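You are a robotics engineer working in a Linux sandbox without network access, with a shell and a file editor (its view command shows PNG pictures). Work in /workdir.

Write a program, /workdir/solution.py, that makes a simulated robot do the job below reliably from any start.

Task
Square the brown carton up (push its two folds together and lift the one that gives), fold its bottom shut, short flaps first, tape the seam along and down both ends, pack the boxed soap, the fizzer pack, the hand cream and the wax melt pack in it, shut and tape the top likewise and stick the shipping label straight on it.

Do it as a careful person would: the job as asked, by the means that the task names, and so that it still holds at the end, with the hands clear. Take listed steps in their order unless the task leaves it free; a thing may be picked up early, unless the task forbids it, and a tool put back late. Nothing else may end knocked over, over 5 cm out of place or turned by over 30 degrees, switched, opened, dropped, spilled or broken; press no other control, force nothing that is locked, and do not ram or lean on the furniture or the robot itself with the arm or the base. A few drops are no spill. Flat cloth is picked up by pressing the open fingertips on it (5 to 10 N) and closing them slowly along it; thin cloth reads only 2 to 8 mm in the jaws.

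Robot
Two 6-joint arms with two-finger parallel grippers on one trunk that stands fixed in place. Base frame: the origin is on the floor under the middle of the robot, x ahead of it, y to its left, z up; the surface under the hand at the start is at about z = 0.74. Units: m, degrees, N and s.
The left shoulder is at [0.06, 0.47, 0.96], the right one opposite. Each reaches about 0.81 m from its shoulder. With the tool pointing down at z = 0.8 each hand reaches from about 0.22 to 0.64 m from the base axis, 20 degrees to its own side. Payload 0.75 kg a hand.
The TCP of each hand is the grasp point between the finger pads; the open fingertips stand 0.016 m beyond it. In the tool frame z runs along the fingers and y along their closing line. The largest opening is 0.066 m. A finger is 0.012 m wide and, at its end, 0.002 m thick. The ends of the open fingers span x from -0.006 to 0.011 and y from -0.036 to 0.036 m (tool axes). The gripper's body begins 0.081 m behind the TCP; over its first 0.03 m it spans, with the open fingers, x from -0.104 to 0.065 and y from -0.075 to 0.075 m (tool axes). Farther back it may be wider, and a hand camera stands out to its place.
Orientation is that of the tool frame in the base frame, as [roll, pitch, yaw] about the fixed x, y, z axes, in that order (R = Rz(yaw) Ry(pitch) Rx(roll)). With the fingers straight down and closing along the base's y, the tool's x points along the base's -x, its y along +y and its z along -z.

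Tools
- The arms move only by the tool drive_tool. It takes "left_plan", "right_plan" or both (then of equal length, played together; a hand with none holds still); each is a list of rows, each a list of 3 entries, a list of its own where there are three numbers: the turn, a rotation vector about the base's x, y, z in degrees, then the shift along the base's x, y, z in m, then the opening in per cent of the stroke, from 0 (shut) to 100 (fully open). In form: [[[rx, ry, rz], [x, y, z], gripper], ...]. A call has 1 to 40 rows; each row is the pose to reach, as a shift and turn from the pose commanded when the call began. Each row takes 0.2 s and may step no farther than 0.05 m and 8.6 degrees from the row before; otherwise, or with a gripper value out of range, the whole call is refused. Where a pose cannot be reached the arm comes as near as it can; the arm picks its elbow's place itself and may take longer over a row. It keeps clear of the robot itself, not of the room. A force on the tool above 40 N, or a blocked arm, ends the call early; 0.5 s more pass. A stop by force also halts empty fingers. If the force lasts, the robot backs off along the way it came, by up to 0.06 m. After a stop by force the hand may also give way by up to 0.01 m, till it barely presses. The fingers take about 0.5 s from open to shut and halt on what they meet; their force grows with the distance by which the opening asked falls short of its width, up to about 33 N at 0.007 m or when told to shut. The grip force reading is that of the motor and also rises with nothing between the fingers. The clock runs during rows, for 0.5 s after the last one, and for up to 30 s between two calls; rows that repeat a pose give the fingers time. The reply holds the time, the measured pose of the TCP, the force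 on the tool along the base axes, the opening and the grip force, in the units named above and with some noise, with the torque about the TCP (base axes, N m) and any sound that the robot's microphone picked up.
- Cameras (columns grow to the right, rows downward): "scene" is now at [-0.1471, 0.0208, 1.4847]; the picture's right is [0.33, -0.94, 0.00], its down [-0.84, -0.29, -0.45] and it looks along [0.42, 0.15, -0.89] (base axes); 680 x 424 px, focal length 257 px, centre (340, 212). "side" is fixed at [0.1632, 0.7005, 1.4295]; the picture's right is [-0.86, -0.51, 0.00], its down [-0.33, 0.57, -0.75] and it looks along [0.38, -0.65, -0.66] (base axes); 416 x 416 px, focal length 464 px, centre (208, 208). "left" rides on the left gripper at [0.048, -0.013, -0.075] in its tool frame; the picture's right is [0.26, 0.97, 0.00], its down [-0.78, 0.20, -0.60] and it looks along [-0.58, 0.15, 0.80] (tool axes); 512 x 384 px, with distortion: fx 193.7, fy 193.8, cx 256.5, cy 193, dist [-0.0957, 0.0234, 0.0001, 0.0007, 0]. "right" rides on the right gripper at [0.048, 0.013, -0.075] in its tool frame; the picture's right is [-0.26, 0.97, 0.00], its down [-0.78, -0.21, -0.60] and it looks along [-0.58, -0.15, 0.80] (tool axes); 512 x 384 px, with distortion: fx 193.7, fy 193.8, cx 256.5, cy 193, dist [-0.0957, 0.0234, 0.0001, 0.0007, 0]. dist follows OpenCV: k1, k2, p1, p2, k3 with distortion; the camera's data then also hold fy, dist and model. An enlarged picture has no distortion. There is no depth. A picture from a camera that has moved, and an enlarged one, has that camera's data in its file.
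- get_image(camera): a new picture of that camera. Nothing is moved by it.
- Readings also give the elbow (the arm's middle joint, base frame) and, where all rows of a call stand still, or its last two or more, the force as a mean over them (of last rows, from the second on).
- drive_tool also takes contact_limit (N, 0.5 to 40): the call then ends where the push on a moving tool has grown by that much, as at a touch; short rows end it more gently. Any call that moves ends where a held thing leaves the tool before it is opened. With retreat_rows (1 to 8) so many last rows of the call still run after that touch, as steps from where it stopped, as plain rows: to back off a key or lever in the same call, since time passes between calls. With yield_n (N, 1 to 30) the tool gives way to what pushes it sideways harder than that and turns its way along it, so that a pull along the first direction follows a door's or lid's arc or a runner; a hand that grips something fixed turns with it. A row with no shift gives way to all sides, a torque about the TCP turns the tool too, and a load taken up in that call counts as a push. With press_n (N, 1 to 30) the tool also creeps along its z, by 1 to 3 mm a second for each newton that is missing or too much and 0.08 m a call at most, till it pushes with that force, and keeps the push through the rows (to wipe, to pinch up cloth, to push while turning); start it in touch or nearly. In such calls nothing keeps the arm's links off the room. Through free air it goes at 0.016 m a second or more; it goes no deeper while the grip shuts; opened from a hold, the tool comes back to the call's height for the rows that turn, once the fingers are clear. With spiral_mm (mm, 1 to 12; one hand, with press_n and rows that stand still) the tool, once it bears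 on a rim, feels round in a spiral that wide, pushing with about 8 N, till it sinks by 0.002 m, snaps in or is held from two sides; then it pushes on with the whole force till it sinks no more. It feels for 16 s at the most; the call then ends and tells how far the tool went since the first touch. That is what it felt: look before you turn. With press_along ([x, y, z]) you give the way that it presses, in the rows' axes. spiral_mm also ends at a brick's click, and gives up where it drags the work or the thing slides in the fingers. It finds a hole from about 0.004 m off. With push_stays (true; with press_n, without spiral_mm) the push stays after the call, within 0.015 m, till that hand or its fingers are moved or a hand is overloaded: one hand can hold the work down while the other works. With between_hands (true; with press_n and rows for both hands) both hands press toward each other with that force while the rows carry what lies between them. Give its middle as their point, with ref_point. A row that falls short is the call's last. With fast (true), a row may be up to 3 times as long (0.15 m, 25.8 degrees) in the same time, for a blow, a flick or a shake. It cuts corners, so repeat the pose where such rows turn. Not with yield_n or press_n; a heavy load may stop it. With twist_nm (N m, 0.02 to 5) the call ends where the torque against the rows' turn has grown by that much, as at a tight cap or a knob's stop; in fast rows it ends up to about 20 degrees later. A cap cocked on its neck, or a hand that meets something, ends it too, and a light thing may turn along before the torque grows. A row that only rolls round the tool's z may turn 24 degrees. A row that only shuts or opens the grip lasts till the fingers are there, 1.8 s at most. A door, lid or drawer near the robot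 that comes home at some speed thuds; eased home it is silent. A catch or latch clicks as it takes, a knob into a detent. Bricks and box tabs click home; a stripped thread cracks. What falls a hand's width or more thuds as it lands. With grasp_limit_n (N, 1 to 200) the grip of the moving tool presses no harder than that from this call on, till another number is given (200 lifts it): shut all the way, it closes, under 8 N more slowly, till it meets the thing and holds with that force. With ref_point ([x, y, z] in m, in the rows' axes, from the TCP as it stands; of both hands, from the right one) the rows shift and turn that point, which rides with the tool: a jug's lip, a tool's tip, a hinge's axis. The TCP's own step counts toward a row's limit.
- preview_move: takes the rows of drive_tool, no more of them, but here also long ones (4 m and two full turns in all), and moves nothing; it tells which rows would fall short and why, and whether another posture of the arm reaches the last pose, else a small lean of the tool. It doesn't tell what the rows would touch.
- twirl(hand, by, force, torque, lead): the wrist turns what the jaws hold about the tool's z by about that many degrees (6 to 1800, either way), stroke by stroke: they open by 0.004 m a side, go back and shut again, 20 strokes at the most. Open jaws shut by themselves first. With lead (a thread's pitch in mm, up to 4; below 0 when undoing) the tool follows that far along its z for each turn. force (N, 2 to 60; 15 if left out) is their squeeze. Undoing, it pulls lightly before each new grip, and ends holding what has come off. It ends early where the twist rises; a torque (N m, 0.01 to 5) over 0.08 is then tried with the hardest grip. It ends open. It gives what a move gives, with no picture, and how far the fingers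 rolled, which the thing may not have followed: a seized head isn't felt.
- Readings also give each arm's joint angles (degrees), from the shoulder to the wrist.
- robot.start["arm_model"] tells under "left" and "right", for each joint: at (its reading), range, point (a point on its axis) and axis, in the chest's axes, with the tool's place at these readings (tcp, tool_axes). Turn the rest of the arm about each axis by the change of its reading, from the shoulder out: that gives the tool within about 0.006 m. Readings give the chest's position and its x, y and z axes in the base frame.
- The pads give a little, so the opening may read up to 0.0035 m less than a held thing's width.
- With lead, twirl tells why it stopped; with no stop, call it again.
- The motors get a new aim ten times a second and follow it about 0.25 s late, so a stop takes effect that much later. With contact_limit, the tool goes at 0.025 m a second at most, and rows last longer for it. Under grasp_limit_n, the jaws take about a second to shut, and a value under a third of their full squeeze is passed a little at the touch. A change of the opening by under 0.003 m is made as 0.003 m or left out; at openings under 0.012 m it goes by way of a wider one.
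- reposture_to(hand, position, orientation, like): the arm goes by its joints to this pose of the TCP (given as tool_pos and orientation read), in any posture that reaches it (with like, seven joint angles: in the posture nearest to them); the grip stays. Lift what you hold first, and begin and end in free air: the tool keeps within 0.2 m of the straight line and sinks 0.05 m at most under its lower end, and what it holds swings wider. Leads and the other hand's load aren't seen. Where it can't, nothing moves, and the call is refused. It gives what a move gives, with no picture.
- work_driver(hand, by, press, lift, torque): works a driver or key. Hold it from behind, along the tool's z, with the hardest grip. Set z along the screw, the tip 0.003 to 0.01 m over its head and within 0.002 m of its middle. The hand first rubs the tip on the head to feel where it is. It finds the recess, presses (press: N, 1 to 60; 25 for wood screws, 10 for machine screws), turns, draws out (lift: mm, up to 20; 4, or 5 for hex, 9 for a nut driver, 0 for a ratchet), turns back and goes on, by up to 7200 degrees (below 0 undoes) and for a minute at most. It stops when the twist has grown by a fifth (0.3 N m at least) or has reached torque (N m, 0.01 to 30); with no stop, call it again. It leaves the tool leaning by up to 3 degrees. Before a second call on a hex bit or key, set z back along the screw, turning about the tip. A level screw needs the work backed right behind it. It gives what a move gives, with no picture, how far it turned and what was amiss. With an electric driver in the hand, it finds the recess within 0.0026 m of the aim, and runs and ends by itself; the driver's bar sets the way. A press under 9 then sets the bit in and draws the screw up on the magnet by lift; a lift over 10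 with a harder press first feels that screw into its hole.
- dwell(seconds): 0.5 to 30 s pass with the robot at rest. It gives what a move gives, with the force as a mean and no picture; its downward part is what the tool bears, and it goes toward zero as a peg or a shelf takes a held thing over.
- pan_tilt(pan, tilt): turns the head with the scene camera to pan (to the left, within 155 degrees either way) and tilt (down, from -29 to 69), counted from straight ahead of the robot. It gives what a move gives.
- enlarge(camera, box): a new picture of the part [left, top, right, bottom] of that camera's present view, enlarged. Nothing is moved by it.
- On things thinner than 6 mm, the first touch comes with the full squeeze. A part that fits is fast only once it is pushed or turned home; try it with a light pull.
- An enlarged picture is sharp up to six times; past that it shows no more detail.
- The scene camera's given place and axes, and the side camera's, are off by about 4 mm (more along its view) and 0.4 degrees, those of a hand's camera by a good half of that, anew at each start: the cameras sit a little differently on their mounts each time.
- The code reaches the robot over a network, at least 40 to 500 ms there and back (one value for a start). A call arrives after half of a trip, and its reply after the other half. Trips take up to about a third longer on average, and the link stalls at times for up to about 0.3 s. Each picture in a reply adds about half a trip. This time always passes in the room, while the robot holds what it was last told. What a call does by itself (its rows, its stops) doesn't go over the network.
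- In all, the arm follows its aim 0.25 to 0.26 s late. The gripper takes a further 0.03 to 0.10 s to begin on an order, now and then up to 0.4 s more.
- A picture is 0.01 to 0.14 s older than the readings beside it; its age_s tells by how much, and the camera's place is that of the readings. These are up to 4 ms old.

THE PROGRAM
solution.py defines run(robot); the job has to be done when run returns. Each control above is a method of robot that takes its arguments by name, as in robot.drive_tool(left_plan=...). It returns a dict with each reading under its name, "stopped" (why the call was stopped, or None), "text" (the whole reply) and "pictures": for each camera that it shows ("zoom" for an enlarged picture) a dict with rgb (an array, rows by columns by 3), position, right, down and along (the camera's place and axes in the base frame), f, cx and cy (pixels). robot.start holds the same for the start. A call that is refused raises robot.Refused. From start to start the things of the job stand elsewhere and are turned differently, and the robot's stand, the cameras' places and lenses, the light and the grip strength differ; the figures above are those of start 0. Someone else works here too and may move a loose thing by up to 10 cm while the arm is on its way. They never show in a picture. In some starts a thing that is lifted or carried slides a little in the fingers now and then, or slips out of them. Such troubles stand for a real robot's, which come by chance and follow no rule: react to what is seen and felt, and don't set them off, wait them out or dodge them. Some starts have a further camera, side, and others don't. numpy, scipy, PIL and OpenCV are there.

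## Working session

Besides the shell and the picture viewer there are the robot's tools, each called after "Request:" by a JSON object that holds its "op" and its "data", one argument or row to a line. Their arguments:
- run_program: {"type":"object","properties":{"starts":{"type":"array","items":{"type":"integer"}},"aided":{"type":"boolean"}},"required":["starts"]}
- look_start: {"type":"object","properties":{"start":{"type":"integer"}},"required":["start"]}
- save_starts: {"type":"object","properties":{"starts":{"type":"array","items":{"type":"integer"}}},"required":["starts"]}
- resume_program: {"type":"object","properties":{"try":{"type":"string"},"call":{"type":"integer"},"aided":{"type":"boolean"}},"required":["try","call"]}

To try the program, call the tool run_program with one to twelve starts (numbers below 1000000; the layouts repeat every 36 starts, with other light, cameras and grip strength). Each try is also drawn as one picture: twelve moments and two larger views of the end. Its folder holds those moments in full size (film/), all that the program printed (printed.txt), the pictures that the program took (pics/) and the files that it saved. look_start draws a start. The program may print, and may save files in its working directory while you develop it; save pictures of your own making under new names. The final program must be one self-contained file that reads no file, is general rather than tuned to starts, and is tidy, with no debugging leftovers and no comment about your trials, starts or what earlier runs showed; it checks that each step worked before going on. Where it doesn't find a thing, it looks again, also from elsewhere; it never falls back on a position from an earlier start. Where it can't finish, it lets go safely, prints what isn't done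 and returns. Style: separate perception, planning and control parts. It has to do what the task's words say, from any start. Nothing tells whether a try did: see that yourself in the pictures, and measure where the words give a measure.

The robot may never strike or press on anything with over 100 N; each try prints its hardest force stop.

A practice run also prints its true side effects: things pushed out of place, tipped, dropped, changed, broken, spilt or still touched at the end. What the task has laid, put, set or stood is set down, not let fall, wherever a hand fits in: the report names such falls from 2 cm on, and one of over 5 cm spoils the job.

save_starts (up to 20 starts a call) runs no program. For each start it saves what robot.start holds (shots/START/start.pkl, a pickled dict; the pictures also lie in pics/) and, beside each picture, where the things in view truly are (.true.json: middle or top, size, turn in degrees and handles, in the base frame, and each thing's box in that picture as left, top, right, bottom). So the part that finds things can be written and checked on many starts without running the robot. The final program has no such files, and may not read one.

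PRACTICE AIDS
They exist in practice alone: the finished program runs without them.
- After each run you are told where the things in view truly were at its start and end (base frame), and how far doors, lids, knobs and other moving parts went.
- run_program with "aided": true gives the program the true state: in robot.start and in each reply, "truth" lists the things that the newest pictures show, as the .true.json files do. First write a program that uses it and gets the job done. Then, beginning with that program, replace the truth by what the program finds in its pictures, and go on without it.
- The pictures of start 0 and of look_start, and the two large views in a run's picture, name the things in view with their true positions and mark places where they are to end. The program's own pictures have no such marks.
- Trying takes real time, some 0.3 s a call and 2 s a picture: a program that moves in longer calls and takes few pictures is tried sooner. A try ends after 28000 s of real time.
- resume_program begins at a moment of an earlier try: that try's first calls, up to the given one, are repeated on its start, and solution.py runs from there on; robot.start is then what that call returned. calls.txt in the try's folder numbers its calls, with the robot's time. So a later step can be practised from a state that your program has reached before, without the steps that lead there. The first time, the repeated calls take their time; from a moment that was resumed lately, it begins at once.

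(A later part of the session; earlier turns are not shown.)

```bash
cd /workdir && cat src/control.py src/geometry.py; cat dev/t3.py dev/t4.py dev/q dev/p
```

```text
from geometry import *

# ======================================================================
# Control: soft arms with friction
# ======================================================================

DEADBAND = np.array([0.17, 0.62, 0.40, 0.06, 0.10, 0.18])  # degrees a joint trails its command
SAG = np.array([0.0, 2.5, 1.2, 0.0, 0.0, 0.0])  # degrees for each metre of the hand's lever
HAND_MASS_CENTRE = np.array([-0.01, 0.0, -0.10])
GIVE = np.array([0.76, 0.30, 0.25, 0.9, 0.4, 2.7])  # degrees a joint yields to a N m
NO_PUSH = np.zeros(3)
STRAIGHT_WRIST = 15.0


class Arms:
    """Moves the hands along true poses, allowing for zero errors, sag and friction of the joints."""

    def __init__(self, robot):
        self.robot = robot
        self.reply = robot.start
        self.zero = {h: np.zeros(6) for h in HANDS}
        self.grip = {h: 100.0 for h in HANDS}
        self.load = {h: (0.0, np.zeros(3)) for h in HANDS}
        self.point = {h: np.zeros(3) for h in HANDS}  # where the hand pushes, in tool axes
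        self.aim, self.sent, self.lean, self.trim, self.push = {}, {}, {}, {}, {}
        self.unsure = set()  # hands whose last command is only guessed
        for h in HANDS:
            self.guess_command(h)

    # ---- readings

    def read_pose(self, hand):
        axes = Rotation.from_euler("xyz", self.reply[hand + "_orientation"], degrees=True).as_matrix()
        return np.array(self.reply[hand + "_tool_pos"]), axes

    def read_joints(self, hand):
        q = np.delete(self.reply[hand + "_joint angles"], 2)
        options = postures(hand, *self.read_pose(hand))
        best = min(options, key=lambda o: np.abs(o - q).sum(), default=q)
        return best if np.abs(best - q).max() < 1 else q

    def joints(self, hand):
        return self.read_joints(hand) + self.zero[hand]

    def pose(self, hand):
        return forward(hand, self.joints(hand))

    def aimed(self, hand):
        return forward(hand, self.aim[hand])

    def width(self, hand):
        return self.reply[hand + "_grip_width"]

    def force(self, hand):
        return np.array(self.reply[hand + "_force"])

    # ---- commands

    def sag(self, hand, q):
        p, R = forward(hand, q)
        weight, centre = self.load[hand]
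        return (SAG * jacobian(hand, q, p + R @ HAND_MASS_CENTRE)[2]
                + GIVE * weight * jacobian(hand, q, p + R @ centre)[2])

    def adopt(self, hand):
        """Take the measured pose for the one aimed at."""
        self.aim[hand] = self.joints(hand)
        self.lean[hand], self.trim[hand], self.push[hand] = np.zeros(6), np.zeros(6), np.zeros(3)

    def guess_command(self, hand):
        q = self.read_joints(hand)
        self.sent[hand] = q + self.sag(hand, q)
        self.unsure.add(hand)
        self.adopt(hand)

    def command_rows(self, hand, path):
        """For each step of a path: joints to command, grip, joints aimed at, side of the friction, push."""
        rows = [(self.sent[hand], self.grip[hand], self.aim[hand], self.lean[hand], self.push[hand])]
        for q, grip, push in path:
            lean = np.clip(rows[-1][3] + (q - rows[-1][2]) / 0.05, -1, 1)
            p, R = forward(hand, q)
            give = GIVE * (push @ jacobian(hand, q, p + R @ self.point[hand])[:3])
            allowance = self.sag(hand, q) + DEADBAND * lean + self.trim[hand] + give
            rows.append((np.clip(q - self.zero[hand] + allowance, JOINT_LOW + 0.5, JOINT_HIGH - 0.5), grip, q, lean, push))
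        return rows

    @staticmethod
    def smoothed(rows):
        """Split rows that step too far, or change the allowance for friction and load too fast."""
        out = {h: [] for h in rows}
        for i in range(1, len(next(iter(rows.values())))):
            parts = 1
            for h in rows:
                a, b = rows[h][i - 1], rows[h][i]
                (p0, R0), (p1, R1) = forward(h, a[0]), forward(h, b[0])
                parts = max(parts, norm(p1 - p0) / 0.045, norm(rotvec(R1 @ R0.T)) / 8,
                            np.abs(b[0] - b[2] - a[0] + a[2]).max() / 0.65)
            parts = int(np.ceil(parts))
            for h in rows:
                a, b = rows[h][i - 1], rows[h][i]
                out[h] += [(a[0] + t * (b[0] - a[0]), b[1], a[2] + t * (b[2] - a[2]), b[3], b[4])
                           for t in np.arange(1, parts + 1) / parts]
        return out

    def play(self, paths, hold=1, **options):
        """Run paths {hand: [(joints, grip, push)]} together; False if the robot ended them early."""
        count = max(len(path) for path in paths.values()) + hold
        rows = self.smoothed({h: self.command_rows(h, path + path[-1:] * (count - len(path)))
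                              for h, path in paths.items()})
        for first in range(0, len(next(iter(rows.values()))), 40):
            plans = {}
            for h in rows:
                p0, R0 = forward(h, self.sent[h])
                poses = [(*forward(h, row[0]), row[1]) for row in rows[h][first:first + 40]]
                plans[h + "_plan"] = [[rotvec(R @ R0.T).tolist(), (p - p0).tolist(), float(grip)] for p, R, grip in poses]
            self.reply = self.robot.drive_tool(**plans, **options)
            for h in rows:
                self.sent[h], self.grip[h], self.aim[h], self.lean[h], self.push[h] = rows[h][first:first + 40][-1]
            if self.reply["stopped"] or "out of reach" in self.reply["text"]:
                for h in HANDS if self.reply["stopped"] else rows:
                    self.guess_command(h)
                self.unsure.update(HANDS)
                return False
        return True

    def line_paths(self, routes, step, swing):
        """Joint paths along straight lines through routes {hand: [(position, axes, grip, push)]}; None keeps a value."""
        now = {h: (*self.aimed(h), self.grip[h], self.push[h]) for h in routes}
        paths = {h: [] for h in routes}
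        for i in range(max(len(route) for route in routes.values())):
            goal = {}
            for h, route in routes.items():
                given = tuple(route[min(i, len(route) - 1)]) + (None, None, None)
                goal[h] = [now[h][k] if given[k] is None else given[k] for k in range(4)]
            turns = {h: rotvec(goal[h][1] @ now[h][1].T) for h in routes}
            count = max(max(norm(goal[h][0] - now[h][0]) / step, norm(turns[h]) / swing) for h in routes)
            count = max(1, int(np.ceil(count - 1e-6)))
            for h in routes:
                for part in np.arange(1, count + 1) / count:
                    like = paths[h][-1][0] if paths[h] else self.aim[h]
                    p, push = (now[h][k] + part * (goal[h][k] - now[h][k]) for k in (0, 3))
                    R = turn(turns[h], part) @ now[h][1]
                    paths[h].append((nearest_posture(h, within_reach(h, p, R), R, like), goal[h][2], push))
            now = goal
        return paths

    def move(self, step=0.03, swing=6.0, hold=1, left=None, right=None, **options):
        routes = {h: route for h, route in zip(HANDS, (left, right)) if route is not None}
        return self.play(self.line_paths(routes, step, swing), hold, **options)

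    def joint_path(self, hand, start, end, grip):
        samples = [start + t * (end - start) for t in np.linspace(0, 1, 120)]
        poses = [forward(hand, q) for q in samples]
        path, last = [], 0
        for i in range(1, len(samples) - 1):
            (p0, R0), (p1, R1) = poses[last], poses[i + 1]
            if norm(p1 - p0) > 0.03 or np.trace(R1 @ R0.T) < 1 + 2 * cosd(6) or np.abs(samples[i + 1] - samples[last]).max() > 10:
                path.append((samples[i], grip, NO_PUSH))
                last = i
        return path + [(end, grip, NO_PUSH)]

    def reposture(self, hand, q):
        """Command joint angles outright. Unlike rows, that can pass the straight wrist and needs no earlier command."""
        row = self.command_rows(hand, [(q, self.grip[hand], NO_PUSH)])[-1]
        p, R = forward(hand, row[0])
        self.reply = self.robot.reposture_to(hand=hand, position=p.tolist(), like=np.insert(row[0], 2, 0).tolist(),
                                             orientation=Rotation.from_matrix(R).as_euler("xyz", degrees=True).tolist())
        self.sent[hand], self.grip[hand], self.aim[hand], self.lean[hand], self.push[hand] = row
        self.unsure.discard(hand)

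    def travel(self, left=None, right=None, hold=1, bend=1):
        """Move by the joints through routes of poses (position, axes[, grip]) or of joint angles."""
        paths = {}
        for h, route in zip(HANDS, (left, right)):
            if route is None:
                continue
            q, grip, paths[h], self.trim[h] = self.aim[h], self.grip[h], [], np.zeros(6)
            for goal in route:
                if isinstance(goal, np.ndarray):
                    end = goal
                else:
                    end = nearest_posture(h, goal[0], goal[1], np.array([0, 0, 0, 0, 900.0 * bend, 0]))
                    grip = goal[2] if len(goal) > 2 else grip
                paths[h] += self.joint_path(h, q, end, grip)
                q = end
        for h, path in paths.items():
            straight = [i for i, step in enumerate(path[:-1]) if abs(step[0][4]) < STRAIGHT_WRIST]
            if straight:
                if straight[0] > 0 and not self.play({h: path[:straight[0]]}, 0):
                    return False
                self.reposture(h, path[straight[-1] + 1][0])
                paths[h] = path[straight[-1] + 1:]
        if not self.play(paths, hold):
            return False
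        for h in sorted(self.unsure & set(paths)):
            self.reposture(h, self.aim[h])
        return True

    def settle(self, *hands, tolerance=0.0013, tries=3):
        """In free air, trim the commands until the hands stand where they were sent.

        A joint that has to go back passes its goal a little, so that it comes to rest from the same side as before.
        """
        for _ in range(tries):
            paths = {}
            for h in hands:
                if norm(self.pose(h)[0] - self.aimed(h)[0]) > tolerance:
                    error = self.aim[h] - self.joints(h)
                    error[np.abs(error) < 0.04] = 0
                    self.trim[h] = self.trim[h] + np.clip(error, -1.5, 1.5)
                    beyond = self.aim[h] + 0.15 * np.sign(error) * (error * self.lean[h] <= 0)
                    paths[h] = [(q, self.grip[h], NO_PUSH) for q in (beyond, beyond, self.aim[h])]
            if not paths or not self.play(paths):
                break
import copy

import numpy as np
from scipy.spatial.transform import Rotation

# ======================================================================
# Geometry and kinematics
# ======================================================================

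X, Y, Z = np.eye(3)
HANDS = ("left", "right")
SIDE = {"left": 1, "right": -1}
JOINT_LOW = np.array([-175.0, -104.0, 2.0, -175.0, -105.0, -175.0])
JOINT_HIGH = np.array([175.0, 70.0, 178.0, 175.0, 126.0, 175.0])
UPPER_ARM = np.array([0.06, 0.0, 0.3])
FOREARM = 0.3
WRIST_TO_TCP = 0.2
REACH = 0.604  # of the wrist from the shoulder


class Failure(Exception):
    """A step of the job has not worked."""


class Slipped(Failure):
    """A held thing has left the fingers."""


class Spoilt(Failure):
    """A step has gone wrong in a way that trying again cannot mend."""


def unit(v):
    v = np.asarray(v, float)
    return v / np.linalg.norm(v)


def norm(v):
    return float(np.linalg.norm(v))


def sind(a):
    return np.sin(np.radians(a))


def cosd(a):
    return np.cos(np.radians(a))


def wrap(angle, period=360.0):
    return (angle + period / 2) % period - period / 2


def heading(v):
    return float(np.degrees(np.arctan2(v[1], v[0])))


def rot_z(a):
    c, s = cosd(a), sind(a)
    return np.array([[c, -s, 0], [s, c, 0], [0, 0, 1.0]])


def rot_y(a):
    c, s = cosd(a), sind(a)
    return np.array([[c, 0, s], [0, 1.0, 0], [-s, 0, c]])


def turn(axis, angle=1.0):
    """Rotation by the rotation vector axis * angle, in degrees."""
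    return Rotation.from_rotvec(np.radians(np.asarray(axis, float) * angle)).as_matrix()


def rotvec(R):
    return np.degrees(Rotation.from_matrix(R).as_rotvec())


def frame_zx(z, x):
    """Tool axes with the fingers along z and the camera on the side of x."""
    z = unit(z)
    x = unit(x - z * (x @ z))
    return np.column_stack([x, np.cross(z, x), z])


def shoulder(hand):
    return np.array([0.06, 0.47 * SIDE[hand], 0.96])


def arm_chain(hand, q):
    """Tool position and axes, and a point and the direction of each joint axis."""
    s = -SIDE[hand]
    upper = rot_z(s * q[0]) @ rot_y(q[1])
    elbow = shoulder(hand) + upper @ UPPER_ARM
    fore = upper @ rot_y(q[2])
    wrist = elbow + fore[:, 2] * FOREARM
    hand_axes = fore @ rot_z(s * q[3]) @ rot_y(q[4])
    R = hand_axes @ rot_z(s * q[5])
    points = np.array([shoulder(hand), shoulder(hand), elbow, wrist, wrist, wrist])
    axes = np.array([s * Z, upper[:, 1], upper[:, 1], s * fore[:, 2], hand_axes[:, 1], s * R[:, 2]])
    return wrist + R[:, 2] * WRIST_TO_TCP, R, points, axes


def forward(hand, q):
    return arm_chain(hand, q)[:2]


def jacobian(hand, q, point=None):
    """Shift (m) of a point on the tool and its turn (rad) for a radian of each joint."""
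    p, _, points, axes = arm_chain(hand, q)
    return np.vstack([np.cross(axes, (p if point is None else point) - points).T, axes.T])


def postures(hand, p, R):
    """The joint angles that reach a pose: one set for each bend of the wrist, or none."""
    s = -SIDE[hand]
    w = p - R[:, 2] * WRIST_TO_TCP - shoulder(hand)
    a, b, d = norm(UPPER_ARM), FOREARM, norm(w)
    if not 0.05 < d < a + b - 1e-4:
        return []
    waist = heading(w)
    lean = np.degrees(np.arctan2(np.hypot(w[0], w[1]), w[2]))
    q2 = lean - np.degrees(np.arccos((a * a + d * d - b * b) / (2 * a * d)) + np.arctan2(UPPER_ARM[0], UPPER_ARM[2]))
    q3 = lean + np.degrees(np.arccos((b * b + d * d - a * a) / (2 * b * d))) - q2
    M = (rot_z(waist) @ rot_y(q2 + q3)).T @ R
    bend = np.degrees(np.arccos(np.clip(M[2, 2], -1, 1)))
    return [np.array([s * waist, q2, q3, s * heading(k * M[:, 2]), k * bend, s * heading(k * M[2] * [-1, 1, 0])])
            for k in (1, -1)]


def joint_margin(q):
    return float(min((q - JOINT_LOW).min(), (JOINT_HIGH - q).min()))


def within_reach(hand, p, R, spare=0.0):
    """A position drawn in toward the shoulder, by up to 3 cm, if the arm is too short for it."""
    wrist = p - WRIST_TO_TCP * R[:, 2] - shoulder(hand)
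    return p - unit(wrist) * np.clip(norm(wrist) + spare - REACH, 0, 0.03)


def nearest_posture(hand, p, R, like):
    options = postures(hand, p, R)
    if not options:
        raise Failure(f"the {hand} hand cannot reach {np.round(p, 3)}")
    return min(options, key=lambda q: np.abs(q - like).sum())
import sys,time; sys.path.insert(0,'/workdir/dev')
from ov3 import *
from planning import *
L=pickle.load(open('/workdir/dev/lay23.pkl','rb'))
f=lambda t:f'({t.place[0]:.3f},{t.place[1]:.3f},{t.yaw:.0f})'
for k in [int(a) for a in sys.argv[1:]] or range(23):
    o=dict(L[k]); clutter=o.pop('clutter'); b=Bench(o,o.pop('edge'),lambda *y:.42); t0=time.time(); s=f'{k:2} '
    flat,m=plan_opening(b); s+=f'open {f(flat)} {m*1000:.0f} '; o['carton']=tube_from(flat)
    W,m=plan_standing(b,False); s+=f'| W {f(W)} {m*1000:.0f} '; o['carton']=W
    g,m=plan_gun(gun_options(b),W)
    if g: s+=f"| gun {f(o['gun'])}>{f(g[0])} t{g[1]} {m*1000:.0f} k{plan_stance(o['gun'],g[0],b.solids('gun'))[1]*1000:.0f} "; o['gun']=g[0]
    o['carton']=W.folded(90,90)
    l,m=plan_lying(b); s+=f'| L {f(l)} {m*1000:.0f} '; o['carton']=l
    W,m=plan_standing(b,True); s+=f'| W2 {f(W)} {m*1000:.0f} '; g,m=plan_gun(gun_options(b),W); s+=f'{f(g[0])} {m*1000:.0f}' if g else ''
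    print(s,f'{time.time()-t0:.0f}s',flush=True)
import sys,time; sys.path.insert(0,'/workdir/dev')
from ov3 import *
from planning import *
L=pickle.load(open('/workdir/dev/lay23.pkl','rb'))
for k in [int(a) for a in sys.argv[1:]] or range(23):
    o=dict(L[k]); clutter=o.pop('clutter'); b=Bench(o,o.pop('edge'),lambda *y:.42); t0=time.time(); P=[]; s=f'{k:2} '
    o['carton']=standing_carton((max(.335,b.edge+.085)+.03*(k%2),.06-.06*(k%2)),45+5*(k%2),90).folded(0,-58)
    for n in sorted(PACKS,key=lambda n:norm(o[n].place-shoulder('left'))):
        (g,held),m=plan_pack_grasp(o[n],b.solids(n,'board')); s+=f'| {n[:4]} {m*1000:.0f} '
        if m<.003:
            goal,m=plan_pack_drag(o[n],b.solids(n,'board')); s+=f'drag {norm(goal.place-o[n].place):.2f} {m*1000:.0f} '; o[n]=goal; (g,held),m=plan_pack_grasp(o[n],b.solids(n,'board'))
        (w,it),m=plan_pack_place(n,held,o['carton'],all_blocks(P)); o[n]=it; P.append(it); s+=f't{np.degrees(np.arccos(-g[1][2,2])):.0f} put t{np.degrees(np.arccos(-w[-1][1][2,2])):.0f} {m*1000:.0f} '
    print(s,f'{time.time()-t0:.0f}s',flush=True)
#!/bin/bash
dev/t $1 $2 $3 | sed -E 's/\[0\.[0-9]+, .* t[0-9]+//; s/ w[0-9]+//g; s/push//g' | cut -c1-${W:-190}
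#!/bin/bash
# run stdin as python with dev helpers
rm -f /tmp/a.png
( echo "import sys; sys.path[:0]=['/workdir/dev']; from v import *; from ed import sub,between as betw,stub,note"; cat ) | python -
```

```bash
cd /workdir && cat src/finding.py; ls dev; for s in 33 59 60 64 65; do echo == $s; tail -4 runs/106_start$s/calls.txt | cut -c1-200; done
```

```text
from fitting import *
import functools
from scipy import ndimage
from scipy.optimize import least_squares

# ======================================================================
# Perception: finding the things of the job
# ======================================================================

EDGE_SEEN, CARTON_SEEN, THING_SEEN = 0.14, 0.16, 0.55  # the least support for a fit
CARTON_CLEAR = 0.32  # the support at which no other states need be tried
PACK_ATTITUDES = [np.eye(3), turn(X, 90), turn(Y, 90)]


def best_fit(fits, least):
    """The thing of the fit (thing, support) with the most support, or None if that is too little."""
    thing, support = max(fits, key=lambda fit: fit[1], default=(None, 0))
    return thing if support >= least else None


def find_flat_carton(sights, others):
    return best_fit([search(sights, lying_carton((0.37, 0.05), 90, 2), 0.2, 40, others, keep=6)], CARTON_SEEN)


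def find_carton(sights, others, guesses, shears=()):
    """The carton, in one of the guessed states and not far from the guessed place; its shear is the best of those given."""
    def fit(guess, reach, swing):
        carton, support = search(sights, guess, reach, swing, others)
        if len(shears):
            at_shear = functools.partial(sheared, sights, carton)
            carton, support = refine(sights, at_shear(fit_angle(sights, at_shear, shears, others)), others)
        return carton, support - 0.2 * norm(carton.place - guess.place)

    fits = [fit(guess, *scope) for guess in guesses for scope in ((0.015, 6), (0.12, 24))]
    if max(support for _, support in fits) < CARTON_CLEAR:
        fits += [fit(guess.changed(shear), 0.12, 24) for guess in guesses for shear in shears[::5]]
    carton = best_fit(fits, CARTON_SEEN)
    for changes in (grid(30, 3), grid(1, 1)) if carton and len(shears) else ():
        near = sorted(set(np.clip(carton.shear + changes, shears[0], shears[-1])))
        carton = best_fit([refine(sights, sheared(sights, carton, shear), others) for shear in near], 0)
    return carton


def fit_gun(sights, guess, others):
    """The gun whose roll is near that of the guess, wherever its handle points, with its support."""
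    roll, _ = search(sights, Thing(ROLL, guess.place, guess.axes), 0.02, 0, others, keep=1)

    def shown(angle):
        match = Match(sights, Thing(HANDLE + NOSE, roll.place, rot_z(angle) @ guess.axes), roll.blocks() + others, 0.012)
        return (match.colour_support()[0] - 0.2) * match.colour_count - 0.03 * abs(angle)

    return search(sights, gun(roll.place, rot_z(max(range(-180, 180, 5), key=shown)) @ guess.axes), 0.006, 8, others, keep=1)


def roll_offset(sight, tool):
    """How far from its known place a hand's camera sees the gun's roll, going by its size instead of its height."""
    roll, ray = Thing(ROLL, tool.place, tool.axes), tool.place - sight.view.place
    found = best_fit([refine([sight], roll.shifted(ray * rise / ray[2], 0)) for rise in grid(0.009, 0.0015)], THING_SEEN)
    return found.place - tool.place if found else 0 * Z


def find_gun(sights, others):
    hubs = blobs(sights[0], "red", GUN_HEIGHT + HUB_TOP, 0.0008)[:4]
    return best_fit([fit_gun(sights, gun(hub - HUB_TOP * Z, rot_z(-90)), others) for hub in hubs], THING_SEEN)


def find_label(sights, others):
    spots = blobs(sights[0], "white", FEEDER_TOP, 0.002)[:4]
    return best_fit([search(sights, label(spot, np.eye(3)), 0.035, 90, others, keep=2) for spot in spots], THING_SEEN)


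def fit_held_label(sight, sheet, grip, pads):
    """How a label that droops from a grip sits in the plane of the pads (axes), with the share of its outline that fits."""
    white = cv2.morphologyEx((sight.field("white", 0.5) > 0.5).astype(np.uint8), cv2.MORPH_CLOSE, np.ones((15, 15)))
    patches, _ = ndimage.label(ndimage.binary_fill_holes(white))

    def under(image, points, order):
        return ndimage.map_coordinates(image, (sight.view.project(points) - 0.5).T[::-1], order=order, mode="nearest")

    own = patches == 1 + np.bincount(under(patches, sheet.blocks()[1].skin(0.01), 0), minlength=2)[1:].argmax()
    distance = ndimage.distance_transform_edt(~own) - ndimage.distance_transform_edt(own)
    distance = blurred(distance - 0.5 * np.sign(distance), 1)

    def seated(state):
        G = turn(pads[:, 2], state[2])
        return sheet.moved(grip + G @ (sheet.place - grip) + pads[:, :2] @ state[:2] / 1000, G @ sheet.axes)

    def outline(state):
        thing = seated(state)
        return grip + (thing.place + label_outline(state[5:]) @ thing.axes.T - grip) @ turn(thing.axes[:, :2] @ state[3:5]).T

    def misfit(state):
        return np.r_[under(distance, outline(state)[shown], 1), (state - usual) / spread]

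    usual, spread = np.array([[0, 0, 0, -7, 0] + [6.0] * 5, [5, 5, 10, 6, 3] + [10] * 5])  # slide (mm), turn, roll, pitch, bends
    state = usual
    for _ in range(3):
        shown = sight.shown(outline(state), [])
        state = least_squares(misfit, state, loss="soft_l1").x
    return seated(state), (np.abs(misfit(state)[:shown.sum()]) < 2.5).sum() / len(shown)


def find_pack(name, sights, others, floor_at, attitudes=PACK_ATTITUDES[:1]):
    """A pack that rests, in one of the attitudes, at the height floor_at(place)."""
    fits = []
    for axes in attitudes:
        height = np.abs(axes[2]) @ PACKS[name]
        for spot in blobs(sights[0], name, TABLE + BOARD / 2 + 0.7 * height, 0.0005)[:3]:
            fits.append(search(sights, pack(name, np.r_[spot[:2], floor_at(spot) + height / 2], axes), 0.016, 90, others))
    return best_fit(fits, THING_SEEN)


def find_bench_edge(sight):
    """How far ahead the bench top begins, or at least is seen to."""
    x, y = np.meshgrid(np.arange(0.15, 0.33, 0.002), np.linspace(-0.1, 0.25, 30))
    level = np.median(sight.view.sample(np.dstack([x, y, np.full_like(x, TABLE)]))[..., 0], 0)
    return float(x[0, level < 0.7 * np.median(level[-15:])].max(initial=0.15))


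def find_bare_depth(sight, y_from, y_to):
    """How far ahead the bench top is seen to be bare, in a strip beside the packs."""
    x, y = np.meshgrid(np.arange(0.36, 0.53, 0.004), np.linspace(y_from, y_to, 10))
    tint, light = sight.view.sample(np.dstack([x, y, np.full_like(x, TABLE)]), np.dstack([sight.tint, sight.light])).T
    odd = (tint > 0.2) | (light < np.median(light[:8], 0) - 0.25)
    return float(x[0, odd.sum(1) > 1].min(initial=0.53))


def fit_angle(sights, make, angles, others):
    """The angle for which the thing make(angle) fits best."""
    def score(angle, blur):
        match = Match(sights, make(angle), others)
        return (match.edge_support(blur=blur)[0] - EDGE_SEEN) * match.count

    rough = max(angles, key=lambda angle: score(angle, 0.002))
    return float(max(rough + np.arange(-2, 2.1, 1.0), key=lambda angle: score(angle, 0.001)))


def sheared(sights, carton, shear):
    """The carton at another shear; if it lies, its top wall stays where it is in the first picture."""
    top, other = carton.blocks()[6].centre, carton.changed(max(shear, 2))
    ray, shift = top - sights[0].view.place, top - other.blocks()[6].centre
    return other.shifted((shift - ray * shift[2] / ray[2]) * carton.axes[2, 1], 0)


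def fit_flaps(sights, carton, others, walls, angles):
    """The carton with the upper flaps of a pair of walls as the sights show them: both at one angle, then each near that."""
    def with_flaps(chosen, angle):
        flaps = carton.flaps.copy()
        flaps[1, list(chosen)] = angle
        return carton.changed(flaps=flaps)

    common = fit_angle(sights, lambda angle: with_flaps(walls, angle), angles, others)
    carton = with_flaps(walls, common)
    for wall in walls:
        carton = with_flaps([wall], fit_angle(sights, lambda angle: with_flaps([wall], angle), common + grid(21, 3), others))
    return carton


def tape_cover(sights, carton):
    """How much of the seam on the near wall, the top and the far wall is more orange than the card beside it; nan where unseen."""
    def orange(sight, points):
        return sight.view.sample(points[None], (sight.tint * cosd(sight.hue - COLOURS["tape"][0])).astype(np.float32))[0]

    top, end = LONG_HINGE + CARD / 2 + 0.001, LENGTH / 2 + CARD + 0.001
    down, along = top - np.linspace(0.008, 0.034, 14), np.linspace(-0.105, 0.105, 43)
    cover = []
    for x, z in ((-end, down), (along, top), (end, down)):
        seam, beside = (carton.place + np.vstack([np.column_stack(np.broadcast_arrays(x, y, z)) for y in (-aside, aside)]) @ carton.axes.T
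                        for aside in (0.008, 0.045))
        shown = np.array([sight.shown(seam, carton.blocks()) & sight.shown(beside, carton.blocks()) for sight in sights])
        taped = np.array([orange(sight, seam) - orange(sight, beside) > 0.13 for sight in sights])
        cover.append((shown & taped).any(0).sum() / shown.any(0).sum() if shown.any(0).sum() > 8 else np.nan)
    return np.array(cover)
__pycache__
an1.py
an2.py
an3.py
an4.py
an5.py
an6.py
bench1.py
bench2.py
bench3.py
bench4.py
bench5.py
built_104.py
cb.py
cloud.py
ed.py
give.py
guns.pkl
h.py
kn.py
l
lay.py
lay23.pkl
layouts.pkl
lib.py
lib0.py
mklay.py
names.py
off.py
ov.py
ov3.py
p
pick_views.py
q
s
smoke.py
st.py
survey.py
t
t1.py
t2.py
t3.py
t4.py
t5.py
t6.py
truth.py
v.py
vis.py
x.py
xl.py
== 33
330 913.1 s drive_tool
331 914.4 s drive_tool
332 916.8 s drive_tool
333 918.3 s drive_tool
== 59
82 204.8 s drive_tool
83 207.0 s drive_tool
84 211.1 s drive_tool
85 212.5 s drive_tool
== 60
180 424.3 s drive_tool
181 426.5 s drive_tool
182 427.9 s drive_tool
183 429.2 s drive_tool
== 64
302 762.5 s drive_tool
303 765.6 s drive_tool
304 770.6 s drive_tool
305 776.3 s drive_tool
== 65
154 389.6 s drive_tool
155 391.9 s drive_tool
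156 393.3 s drive_tool
157 394.7 s drive_tool
```

Request:
{"op": "save_starts", "data": {
  "starts": [33,34,35,59,60,61,62,63,64,65,66,67]
}}

```text
shots/33: start.pkl, pics/000_scene.true.json, pics/000_right.true.json, pics/000_left.true.json, pics/000_side.true.json
shots/34: start.pkl, pics/000_scene.true.json, pics/000_right.true.json, pics/000_left.true.json, pics/000_side.true.json
shots/35: start.pkl, pics/000_scene.true.json, pics/000_right.true.json, pics/000_left.true.json, pics/000_side.true.json
shots/59: start.pkl, pics/000_scene.true.json, pics/000_right.true.json, pics/000_left.true.json, pics/000_side.true.json
shots/60: start.pkl, pics/000_scene.true.json, pics/000_right.true.json, pics/000_left.true.json, pics/000_side.true.json
shots/61: start.pkl, pics/000_scene.true.json, pics/000_right.true.json, pics/000_left.true.json, pics/000_side.true.json
shots/62: start.pkl, pics/000_scene.true.json, pics/000_right.true.json, pics/000_left.true.json, pics/000_side.true.json
shots/63: start.pkl, pics/000_scene.true.json, pics/000_right.true.json, pics/000_left.true.json, pics/000_side.true.json
shots/64: start.pkl, pics/000_scene.true.json, pics/000_right.true.json, pics/000_left.true.json, pics/000_side.true.json
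shots/65: start.pkl, pics/000_scene.true.json, pics/000_right.true.json, pics/000_left.true.json, pics/000_side.true.json
shots/66: start.pkl, pics/000_scene.true.json, pics/000_right.true.json, pics/000_left.true.json, pics/000_side.true.json
shots/67: start.pkl, pics/000_scene.true.json, pics/000_right.true.json, pics/000_left.true.json, pics/000_side.true.json
```

View /workdir/runs/106_start64/film.png

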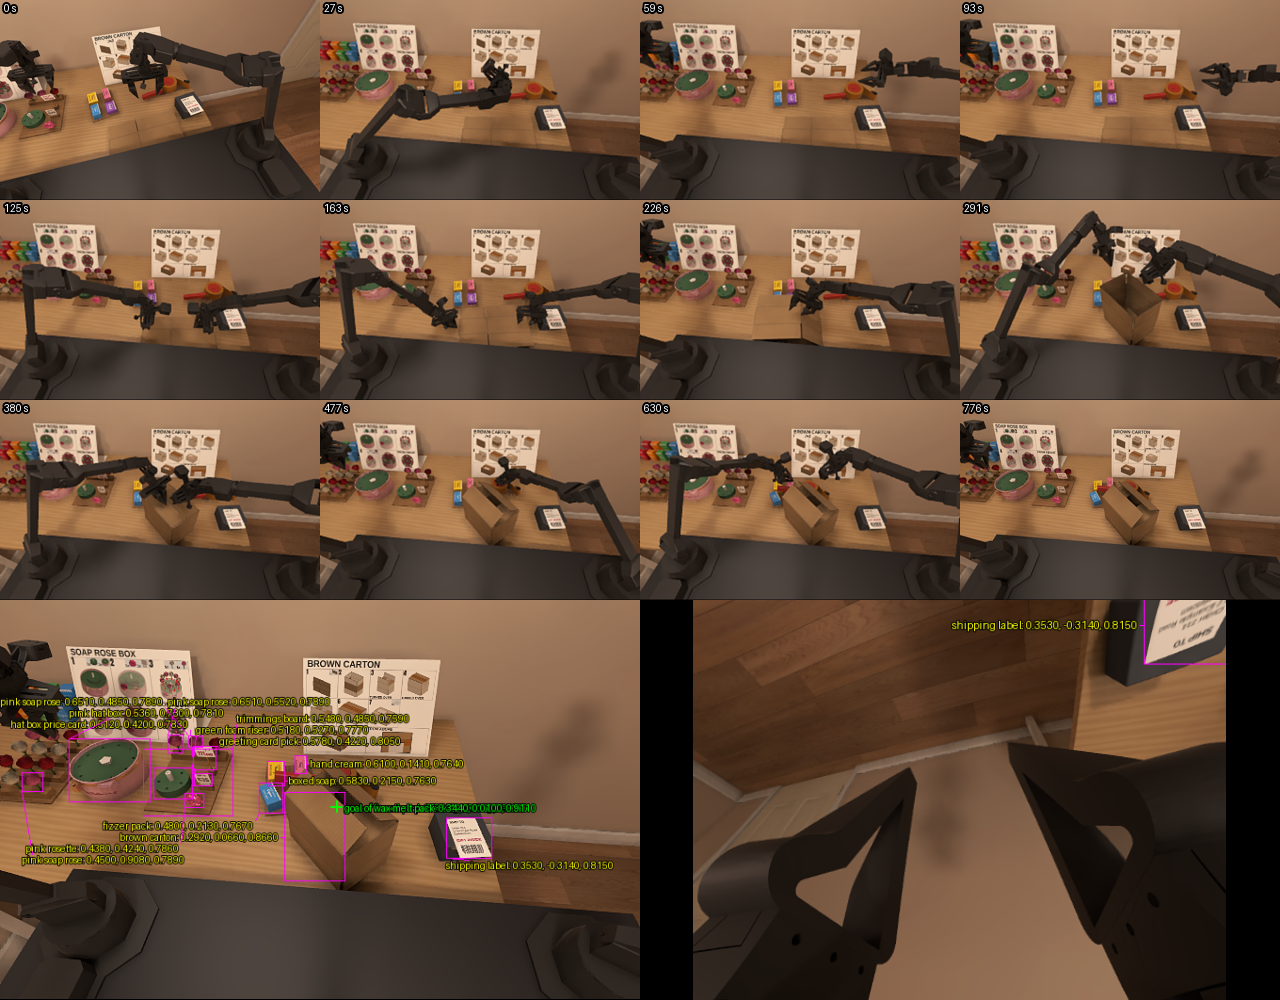

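```bash
cd /workdir && (for s in 33 59 60 64 65 34; do timeout 300 python dev/smoke.py 106_start$s; done > /tmp/smA.txt 2>&1 & for s in 35 61 62 63 66 67; do timeout 300 python dev/smoke.py 106_start$s; done > /tmp/smB.txt 2>&1; wait); cat /tmp/smA.txt /tmp/smB.txt; cat dev/t; ls runs/106_start64 runs/106_start64/pics | tail -50 | tr '\n' ' '
```

```text
106_start33 cart 0.359,0.094,98 gun 0.612,-0.081,-92 labe 0.358,-0.181,-1 boxe 0.418,0.345,11 fizz 0.520,0.364,11 hand 0.405,0.426,11 wax  0.509,0.443,11 edge 0.222
106_start59 cart 0.437,0.105,124 gun 0.657,-0.089,-94 labe 0.469,-0.188,-2 boxe 0.722,0.221,-80 fizz 0.705,0.324,-80 hand 0.641,0.210,-80 wax  0.626,0.314,-80 edge 0.242
106_start60 cart 0.413,-0.054,91 gun 0.745,-0.101,-80 labe 0.370,-0.332,-7 boxe 0.582,0.189,30 fizz 0.672,0.241,30 hand 0.543,0.261,30 wax  0.635,0.312,30 edge 0.290
106_start64 cart 0.255,-0.043,92 gun 0.577,-0.248,-76 labe 0.350,-0.312,8 boxe 0.576,0.216,11 fizz 0.474,0.196,11 hand 0.589,0.135,11 wax  0.486,0.117,11 edge 0.218
106_start65 cart 0.400,0.037,92 gun 0.679,-0.153,-91 labe 0.350,-0.270,10 boxe 0.609,0.185,35 fizz 0.693,0.245,34 hand 0.564,0.253,35 wax  0.649,0.311,35 edge 0.280
106_start34 cart 0.352,-0.064,90 gun 0.601,-0.214,-89 labe 0.333,-0.330,0 boxe 0.654,0.250,1 fizz 0.550,0.248,1 hand 0.654,0.168,1 wax  0.549,0.168,1 edge 0.232
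106_start35 cart 0.354,0.041,90 gun 0.597,-0.110,-90 labe 0.332,-0.223,-0 boxe 0.534,0.256,-73 fizz 0.564,0.157,-74 hand 0.613,0.278,-73 wax  0.641,0.177,-74 edge 0.240
106_start61 cart 0.377,0.016,102 gun 0.647,-0.103,-92 labe 0.356,-0.290,2 boxe 0.531,0.348,-88 fizz 0.534,0.244,92 hand 0.613,0.349,-88 wax  0.615,0.244,92 edge 0.246
106_start62 cart 0.429,0.080,111 gun 0.649,-0.171,-108 labe 0.344,-0.261,-9 boxe 0.710,0.293,-14 fizz 0.610,0.319,-15 hand 0.687,0.214,-14 wax  0.587,0.242,-15 edge 0.238
106_start63 cart 0.355,0.036,89 gun 0.604,-0.117,-90 labe 0.335,-0.230,-1 boxe 0.557,0.320,90 fizz 0.557,0.215,-90 hand 0.641,0.317,-91 wax  0.637,0.211,-91 edge 0.238
106_start66 cart 0.418,-0.014,75 gun 0.652,-0.212,-96 labe 0.381,-0.321,-10 boxe 0.699,0.178,-75 fizz 0.673,0.280,-75 hand 0.619,0.160,-76 wax  0.594,0.263,-76 edge 0.240
106_start67 cart 0.384,0.043,82 gun 0.628,-0.127,-94 labe 0.361,-0.288,7 boxe 0.710,0.181,-75 fizz 0.687,0.284,-75 hand 0.632,0.164,-76 wax  0.608,0.267,-76 edge 0.242
#!/bin/bash
d=$(ls -d /workdir/runs/$1* | head -1)
awk -v a=${2:-0} -v b=${3:-9999} '{n=substr($1,2)+0} n>=a && n<=b' $d/trace.log | cut -c1-${W:-200}
290_zoom.json 290_zoom.png 291_zoom.json 291_zoom.png 293_left.json 293_left.png 296_right.json 296_right.png 303_zoom.json 303_zoom.png 304_zoom.json 304_zoom.png 305_zoom.json 305_zoom.png 306_zoom.json 306_zoom.png 307_zoom.json 307_zoom.png 310_left.json 310_left.png 312_right.json 312_right.png 319_zoom.json 319_zoom.png 320_zoom.json 320_zoom.png 321_zoom.json 321_zoom.png 322_zoom.json 322_zoom.png 323_zoom.json 323_zoom.png 326_left.json 326_left.png 328_right.json 328_right.png 335_zoom.json 335_zoom.png 336_zoom.json 336_zoom.png 337_zoom.json 337_zoom.png 338_zoom.json 338_zoom.png 339_zoom.json 339_zoom.png 342_left.json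 342_left.png 344_right.json 344_right.png 
```

```bash
cd /workdir && cat src/things.py | sed -n 95,244p; cat dev/v.py | head -60; cat dev/ed.py
```

```text
    def blocks(self):
        return [part.placed(self.place, self.axes) for part in self.parts]

    def solids(self):
        """The blocks that a hand has to keep out of."""
        return self.blocks()

    def at(self, point):
        return self.place + self.axes @ point

    def moved(self, place, axes=None):
        other = copy.copy(self)
        other.place, other.axes = np.asarray(place, float), self.axes if axes is None else axes
        return other

    def shifted(self, shift, angle, axis=Z):
        return self.moved(self.place + shift, turn(axis, angle) @ self.axes)

    @property
    def yaw(self):
        return heading(self.axes[:, 0])


class Carton(Thing):
    """A tube of four walls about the z axis, x along the long ones, with four flaps at each end.

    shear is the angle between the walls; flaps[end][wall] is how far a flap is folded in, where end 1 is
    at +z and the walls are at +x, -x (short) and +y, -y (long).
    """

    def __init__(self, place, axes, shear=90.0, flaps=np.zeros((2, 4))):
        self.shear, self.flaps = shear, np.array(flaps, float)
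        slant = np.array([-cosd(shear), sind(shear), 0])
        sides = [(X * LENGTH / 2, slant, WIDTH), (-X * LENGTH / 2, -slant, WIDTH),
                 (slant * WIDTH / 2, -X, LENGTH), (-slant * WIDTH / 2, X, LENGTH)]
        parts = []
        for k, (middle, along, length) in enumerate(sides):
            out = np.cross(along, Z)
            middle = middle + out * CARD / 2
            parts.append(Block(middle, (length, CARD, HEIGHT), np.column_stack([along, -out, Z])))
            for end, way in enumerate((-Z, Z)):
                flap = cosd(self.flaps[end, k]) * way - sind(self.flaps[end, k]) * out
                hinge = middle + way * (SHORT_HINGE if k < 2 else LONG_HINGE)
                parts.append(Block(hinge + flap * FLAP / 2, (length - 0.006, CARD, FLAP),
                                   np.column_stack([along, np.cross(flap, along), flap])))
        super().__init__(parts, place, axes)

    def solids(self):
        inside = LENGTH - WIDTH * abs(cosd(self.shear)), WIDTH * sind(self.shear), HEIGHT
        return self.blocks() + [Block(self.place, inside, self.axes)]

    def changed(self, shear=None, flaps=None):
        """The same carton with other angles, still resting on the table if it lies."""
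        shear = self.shear if shear is None else shear
        lift = (sind(shear) - sind(self.shear)) * WIDTH / 2 * self.axes[2, 1]
        return Carton(self.place + lift * Z, self.axes, shear, self.flaps if flaps is None else flaps)

    def folded(self, short, long):
        """The same carton with the flaps of the upper end at other angles."""
        return self.changed(flaps=[self.flaps[0], [short, short, long, long]])


def lying_carton(spot, yaw, shear, flaps=np.zeros((2, 4))):
    """The carton on a long wall; with yaw 90 its end 1 points away from the robot."""
    along = rot_z(yaw) @ X
    height = TABLE + CARD + WIDTH / 2 * sind(shear)
    return Carton([spot[0], spot[1], height], np.column_stack([along, Z, np.cross(along, Z)]), shear, flaps)


def standing_carton(spot, yaw, lower_flaps, upper_flaps=(0, 0, 0, 0)):
    """The carton on one end, whose flaps are all shut (90) or all straight (0)."""
    height = TABLE + LONG_HINGE + (CARD / 2 if lower_flaps else FLAP)
    return Carton([spot[0], spot[1], height], rot_z(yaw), 90.0, [[lower_flaps] * 4, upper_flaps])


HANDLE = [span((HANDLE_END, -0.06), (HANDLE_Y - 0.01, HANDLE_Y + 0.01), (-0.014, 0.014), colour="red")]
ROLL = [cylinder((0, 0), 0.054, -0.024, 0.024, colour="tape"), cylinder((0, 0), 0.0375, -0.023, HUB_TOP, colour="red")]
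NOSE = [Block((0.075, -0.03, 0), (0.075, 0.001, 0.048), rot_z(-64), "tape"), cylinder(ROLLER, ROLLER_RADIUS, -0.025, 0.025)]


def gun(place, axes):
    return Thing(HANDLE + ROLL + NOSE, place, axes)


def pack(name, place, axes):
    return Thing([Block(np.zeros(3), PACKS[name], colour=name)], place, axes)


def label(place, axes):
    return Thing([Block(np.zeros(3), LABEL_SIZE, colour="white")], place, axes)


def drooping_label(place, axes):
    """The label held by its near third, from which the other two hang down."""
    size = np.array(LABEL_SIZE) / [3, 1, 1]
    parts, crease = [], -LABEL_SIZE[0] / 2 * X
    for bend in (0, 12, 24):
        along = size[0] * rot_y(bend) @ X
        parts.append(Block(crease + along / 2, size, rot_y(bend), "white"))
        crease = crease + along
    return Thing(parts, place, axes)


def label_outline(bends):
    """Points round a label, in its own axes, that bends down by each of the angles in turn after its near end."""
    steps = [LABEL_SIZE[0] / (len(bends) + 1) * rot_y(slope) @ X for slope in np.cumsum([0, *bends])]
    spine, half = np.cumsum([-LABEL_SIZE[0] / 2 * X, *steps], 0), LABEL_SIZE[1] / 2 * Y
    corners = np.vstack([spine + half, spine[::-1] - half, spine[:1] + half])
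    return np.vstack([np.linspace(a, b, round(norm(b - a) / 0.004), endpoint=False) for a, b in zip(corners, corners[1:])])


def feeder(shipping_label):
    """The feeder under a label that has not been taken yet."""
    return Thing([span((-0.033, 0.085), (-0.06, 0.06), (-0.075, -0.001))], shipping_label.place, shipping_label.axes)


def board(packs):
    """The board under packs that have not been taken yet."""
    middle = np.mean([one.place for one in packs], 0)
    yaw = np.degrees(np.angle(sum(np.exp(2j * np.radians(one.yaw)) for one in packs))) / 2
    return Thing([Block(np.zeros(3), (0.2, 0.15, BOARD))], [middle[0], middle[1], TABLE + BOARD / 2], rot_z(yaw))


def hand_parts(width):
    """The gripper in its tool frame: the body, then the fingers."""
    body = [span((-0.024, 0.017), (-0.077, 0.077), (-0.1, -0.077)), span((0, 0.065), (-0.022, 0.022), (-0.1, -0.07)),
            span((-0.105, 0), (-0.028, 0.028), (-0.14, -0.095)), cylinder((0, 0), 0.035, -0.235, -0.1)]
    fingers = [span(x, sorted([side * width / 2, side * (width / 2 + thick)]), z) for side in (1, -1)
               for x, thick, z in (((-0.008, 0.013), 0.005, (-0.005, 0.016)), ((-0.016, 0.019), 0.013, (-0.035, -0.005)),
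                                   ((-0.022, 0.024), 0.02, (-0.055, -0.035)), ((-0.027, 0.028), 0.027, (-0.077, -0.055)))]
    return body, fingers


def limb(start, end, radius):
    return Block((start + end) / 2, (2 * radius, 2 * radius, norm(end - start) + radius),
                 frame_zx(end - start, np.cross(end - start, Z)), is_round=True)


def arm_blocks(hand, q, width):
    p, R, joints, _ = arm_chain(hand, q)
    return ([part.placed(p, R) for parts in hand_parts(width) for part in parts]
            + [limb(joints[2], joints[3], 0.035), limb(joints[1], joints[2], 0.04)])


ROBOT_PLATE = span((-0.2, 0.178), (-0.56, 0.56), (0.775, 0.835))


def all_blocks(things):
    return [block for thing in things for block in thing.blocks()]
"""v.py run n [n..]: the sights of these calls with the things as believed at the next sight (overlay); sg(run,n) loads one"""
import sys,glob; sys.path.insert(0,'/workdir/dev')
from h import *
from off import draw,show
def folder(run): return glob.glob(f'/workdir/runs/{int(run):03d}_*')[0] if str(run).isdigit() else f'/workdir/runs/{run}'
def sg(run,n):
    v,cast,screens,things,held,poses,truth,fresh=pickle.load(open(f'{folder(run)}/sg/{n}.pkl','rb')); v.rgb=cv2.imdecode(v.rgb,1)
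    cast=np.r_[cast,4.8][:3]; s=Sight(v,cast,screens); s.things,s.held,s.poses,s.truth,s.fresh=things,held,poses,truth,fresh; return s
def calls(run): return sorted(int(os.path.basename(f)[:-4]) for f in glob.glob(f'{folder(run)}/sg/*.pkl'))
def over(v,things,scale=1,im=None,col=(0,255,0)):
    B=all_blocks(things); P=np.vstack([b.edges(.005)[0] for b in B]); vis=~np.any([b.hides(P,v.place) for b in B],0)
    return draw(v,P[vis],scale,col,im)
def rest(s,*out): return all_blocks(t for n,t in s.things.items() if n not in out+('unknown',))
if __name__=='__main__':
    run=sys.argv[1]; ims=[]; C=calls(run)
    for a in sys.argv[2:]:
        n=int(a.rstrip('p')); s=sg(run,n); later=[c for c in C if c>n+2]; t=sg(run,later[0]) if later else s
        T=[x for k,x in t.things.items() if k not in('unknown','board','feeder')]+[x[1].moved(s.poses[h][0]+s.poses[h][1]@x[1].place,s.poses[h][1]@x[1].axes) for h,x in t.held.items() if x and s.held[h]]
        ims.append(draw(s.view,np.zeros((1,3))) if a.endswith('p') else over(s.view,T))
    show(ims)
def sub(f,a,b,n=1):
    f='/workdir/src/'+f+'.py' if '/' not in f else f
    s=open(f).read(); assert a in s,(f,a); open(f,'w').write(s.replace(a,b) if n==0 else s.replace(a,b,n))
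def between(f,a,b,new):
    f='/workdir/src/'+f+'.py' if '/' not in f else f
    s=open(f).read(); i=s.index(a); j=s.index(b,i) if b else len(s); open(f,'w').write(s[:i]+new+s[j:])
def stub(*a): open('/workdir/solution.py','w').write(f"import sys; sys.path.insert(0,'/workdir/dev')\nfrom h import *\ndef run(robot): drive(robot,*{a!r})\n")
def note(t): open('/workdir/NOTES.md','a').write('- '+t+'\n')
```

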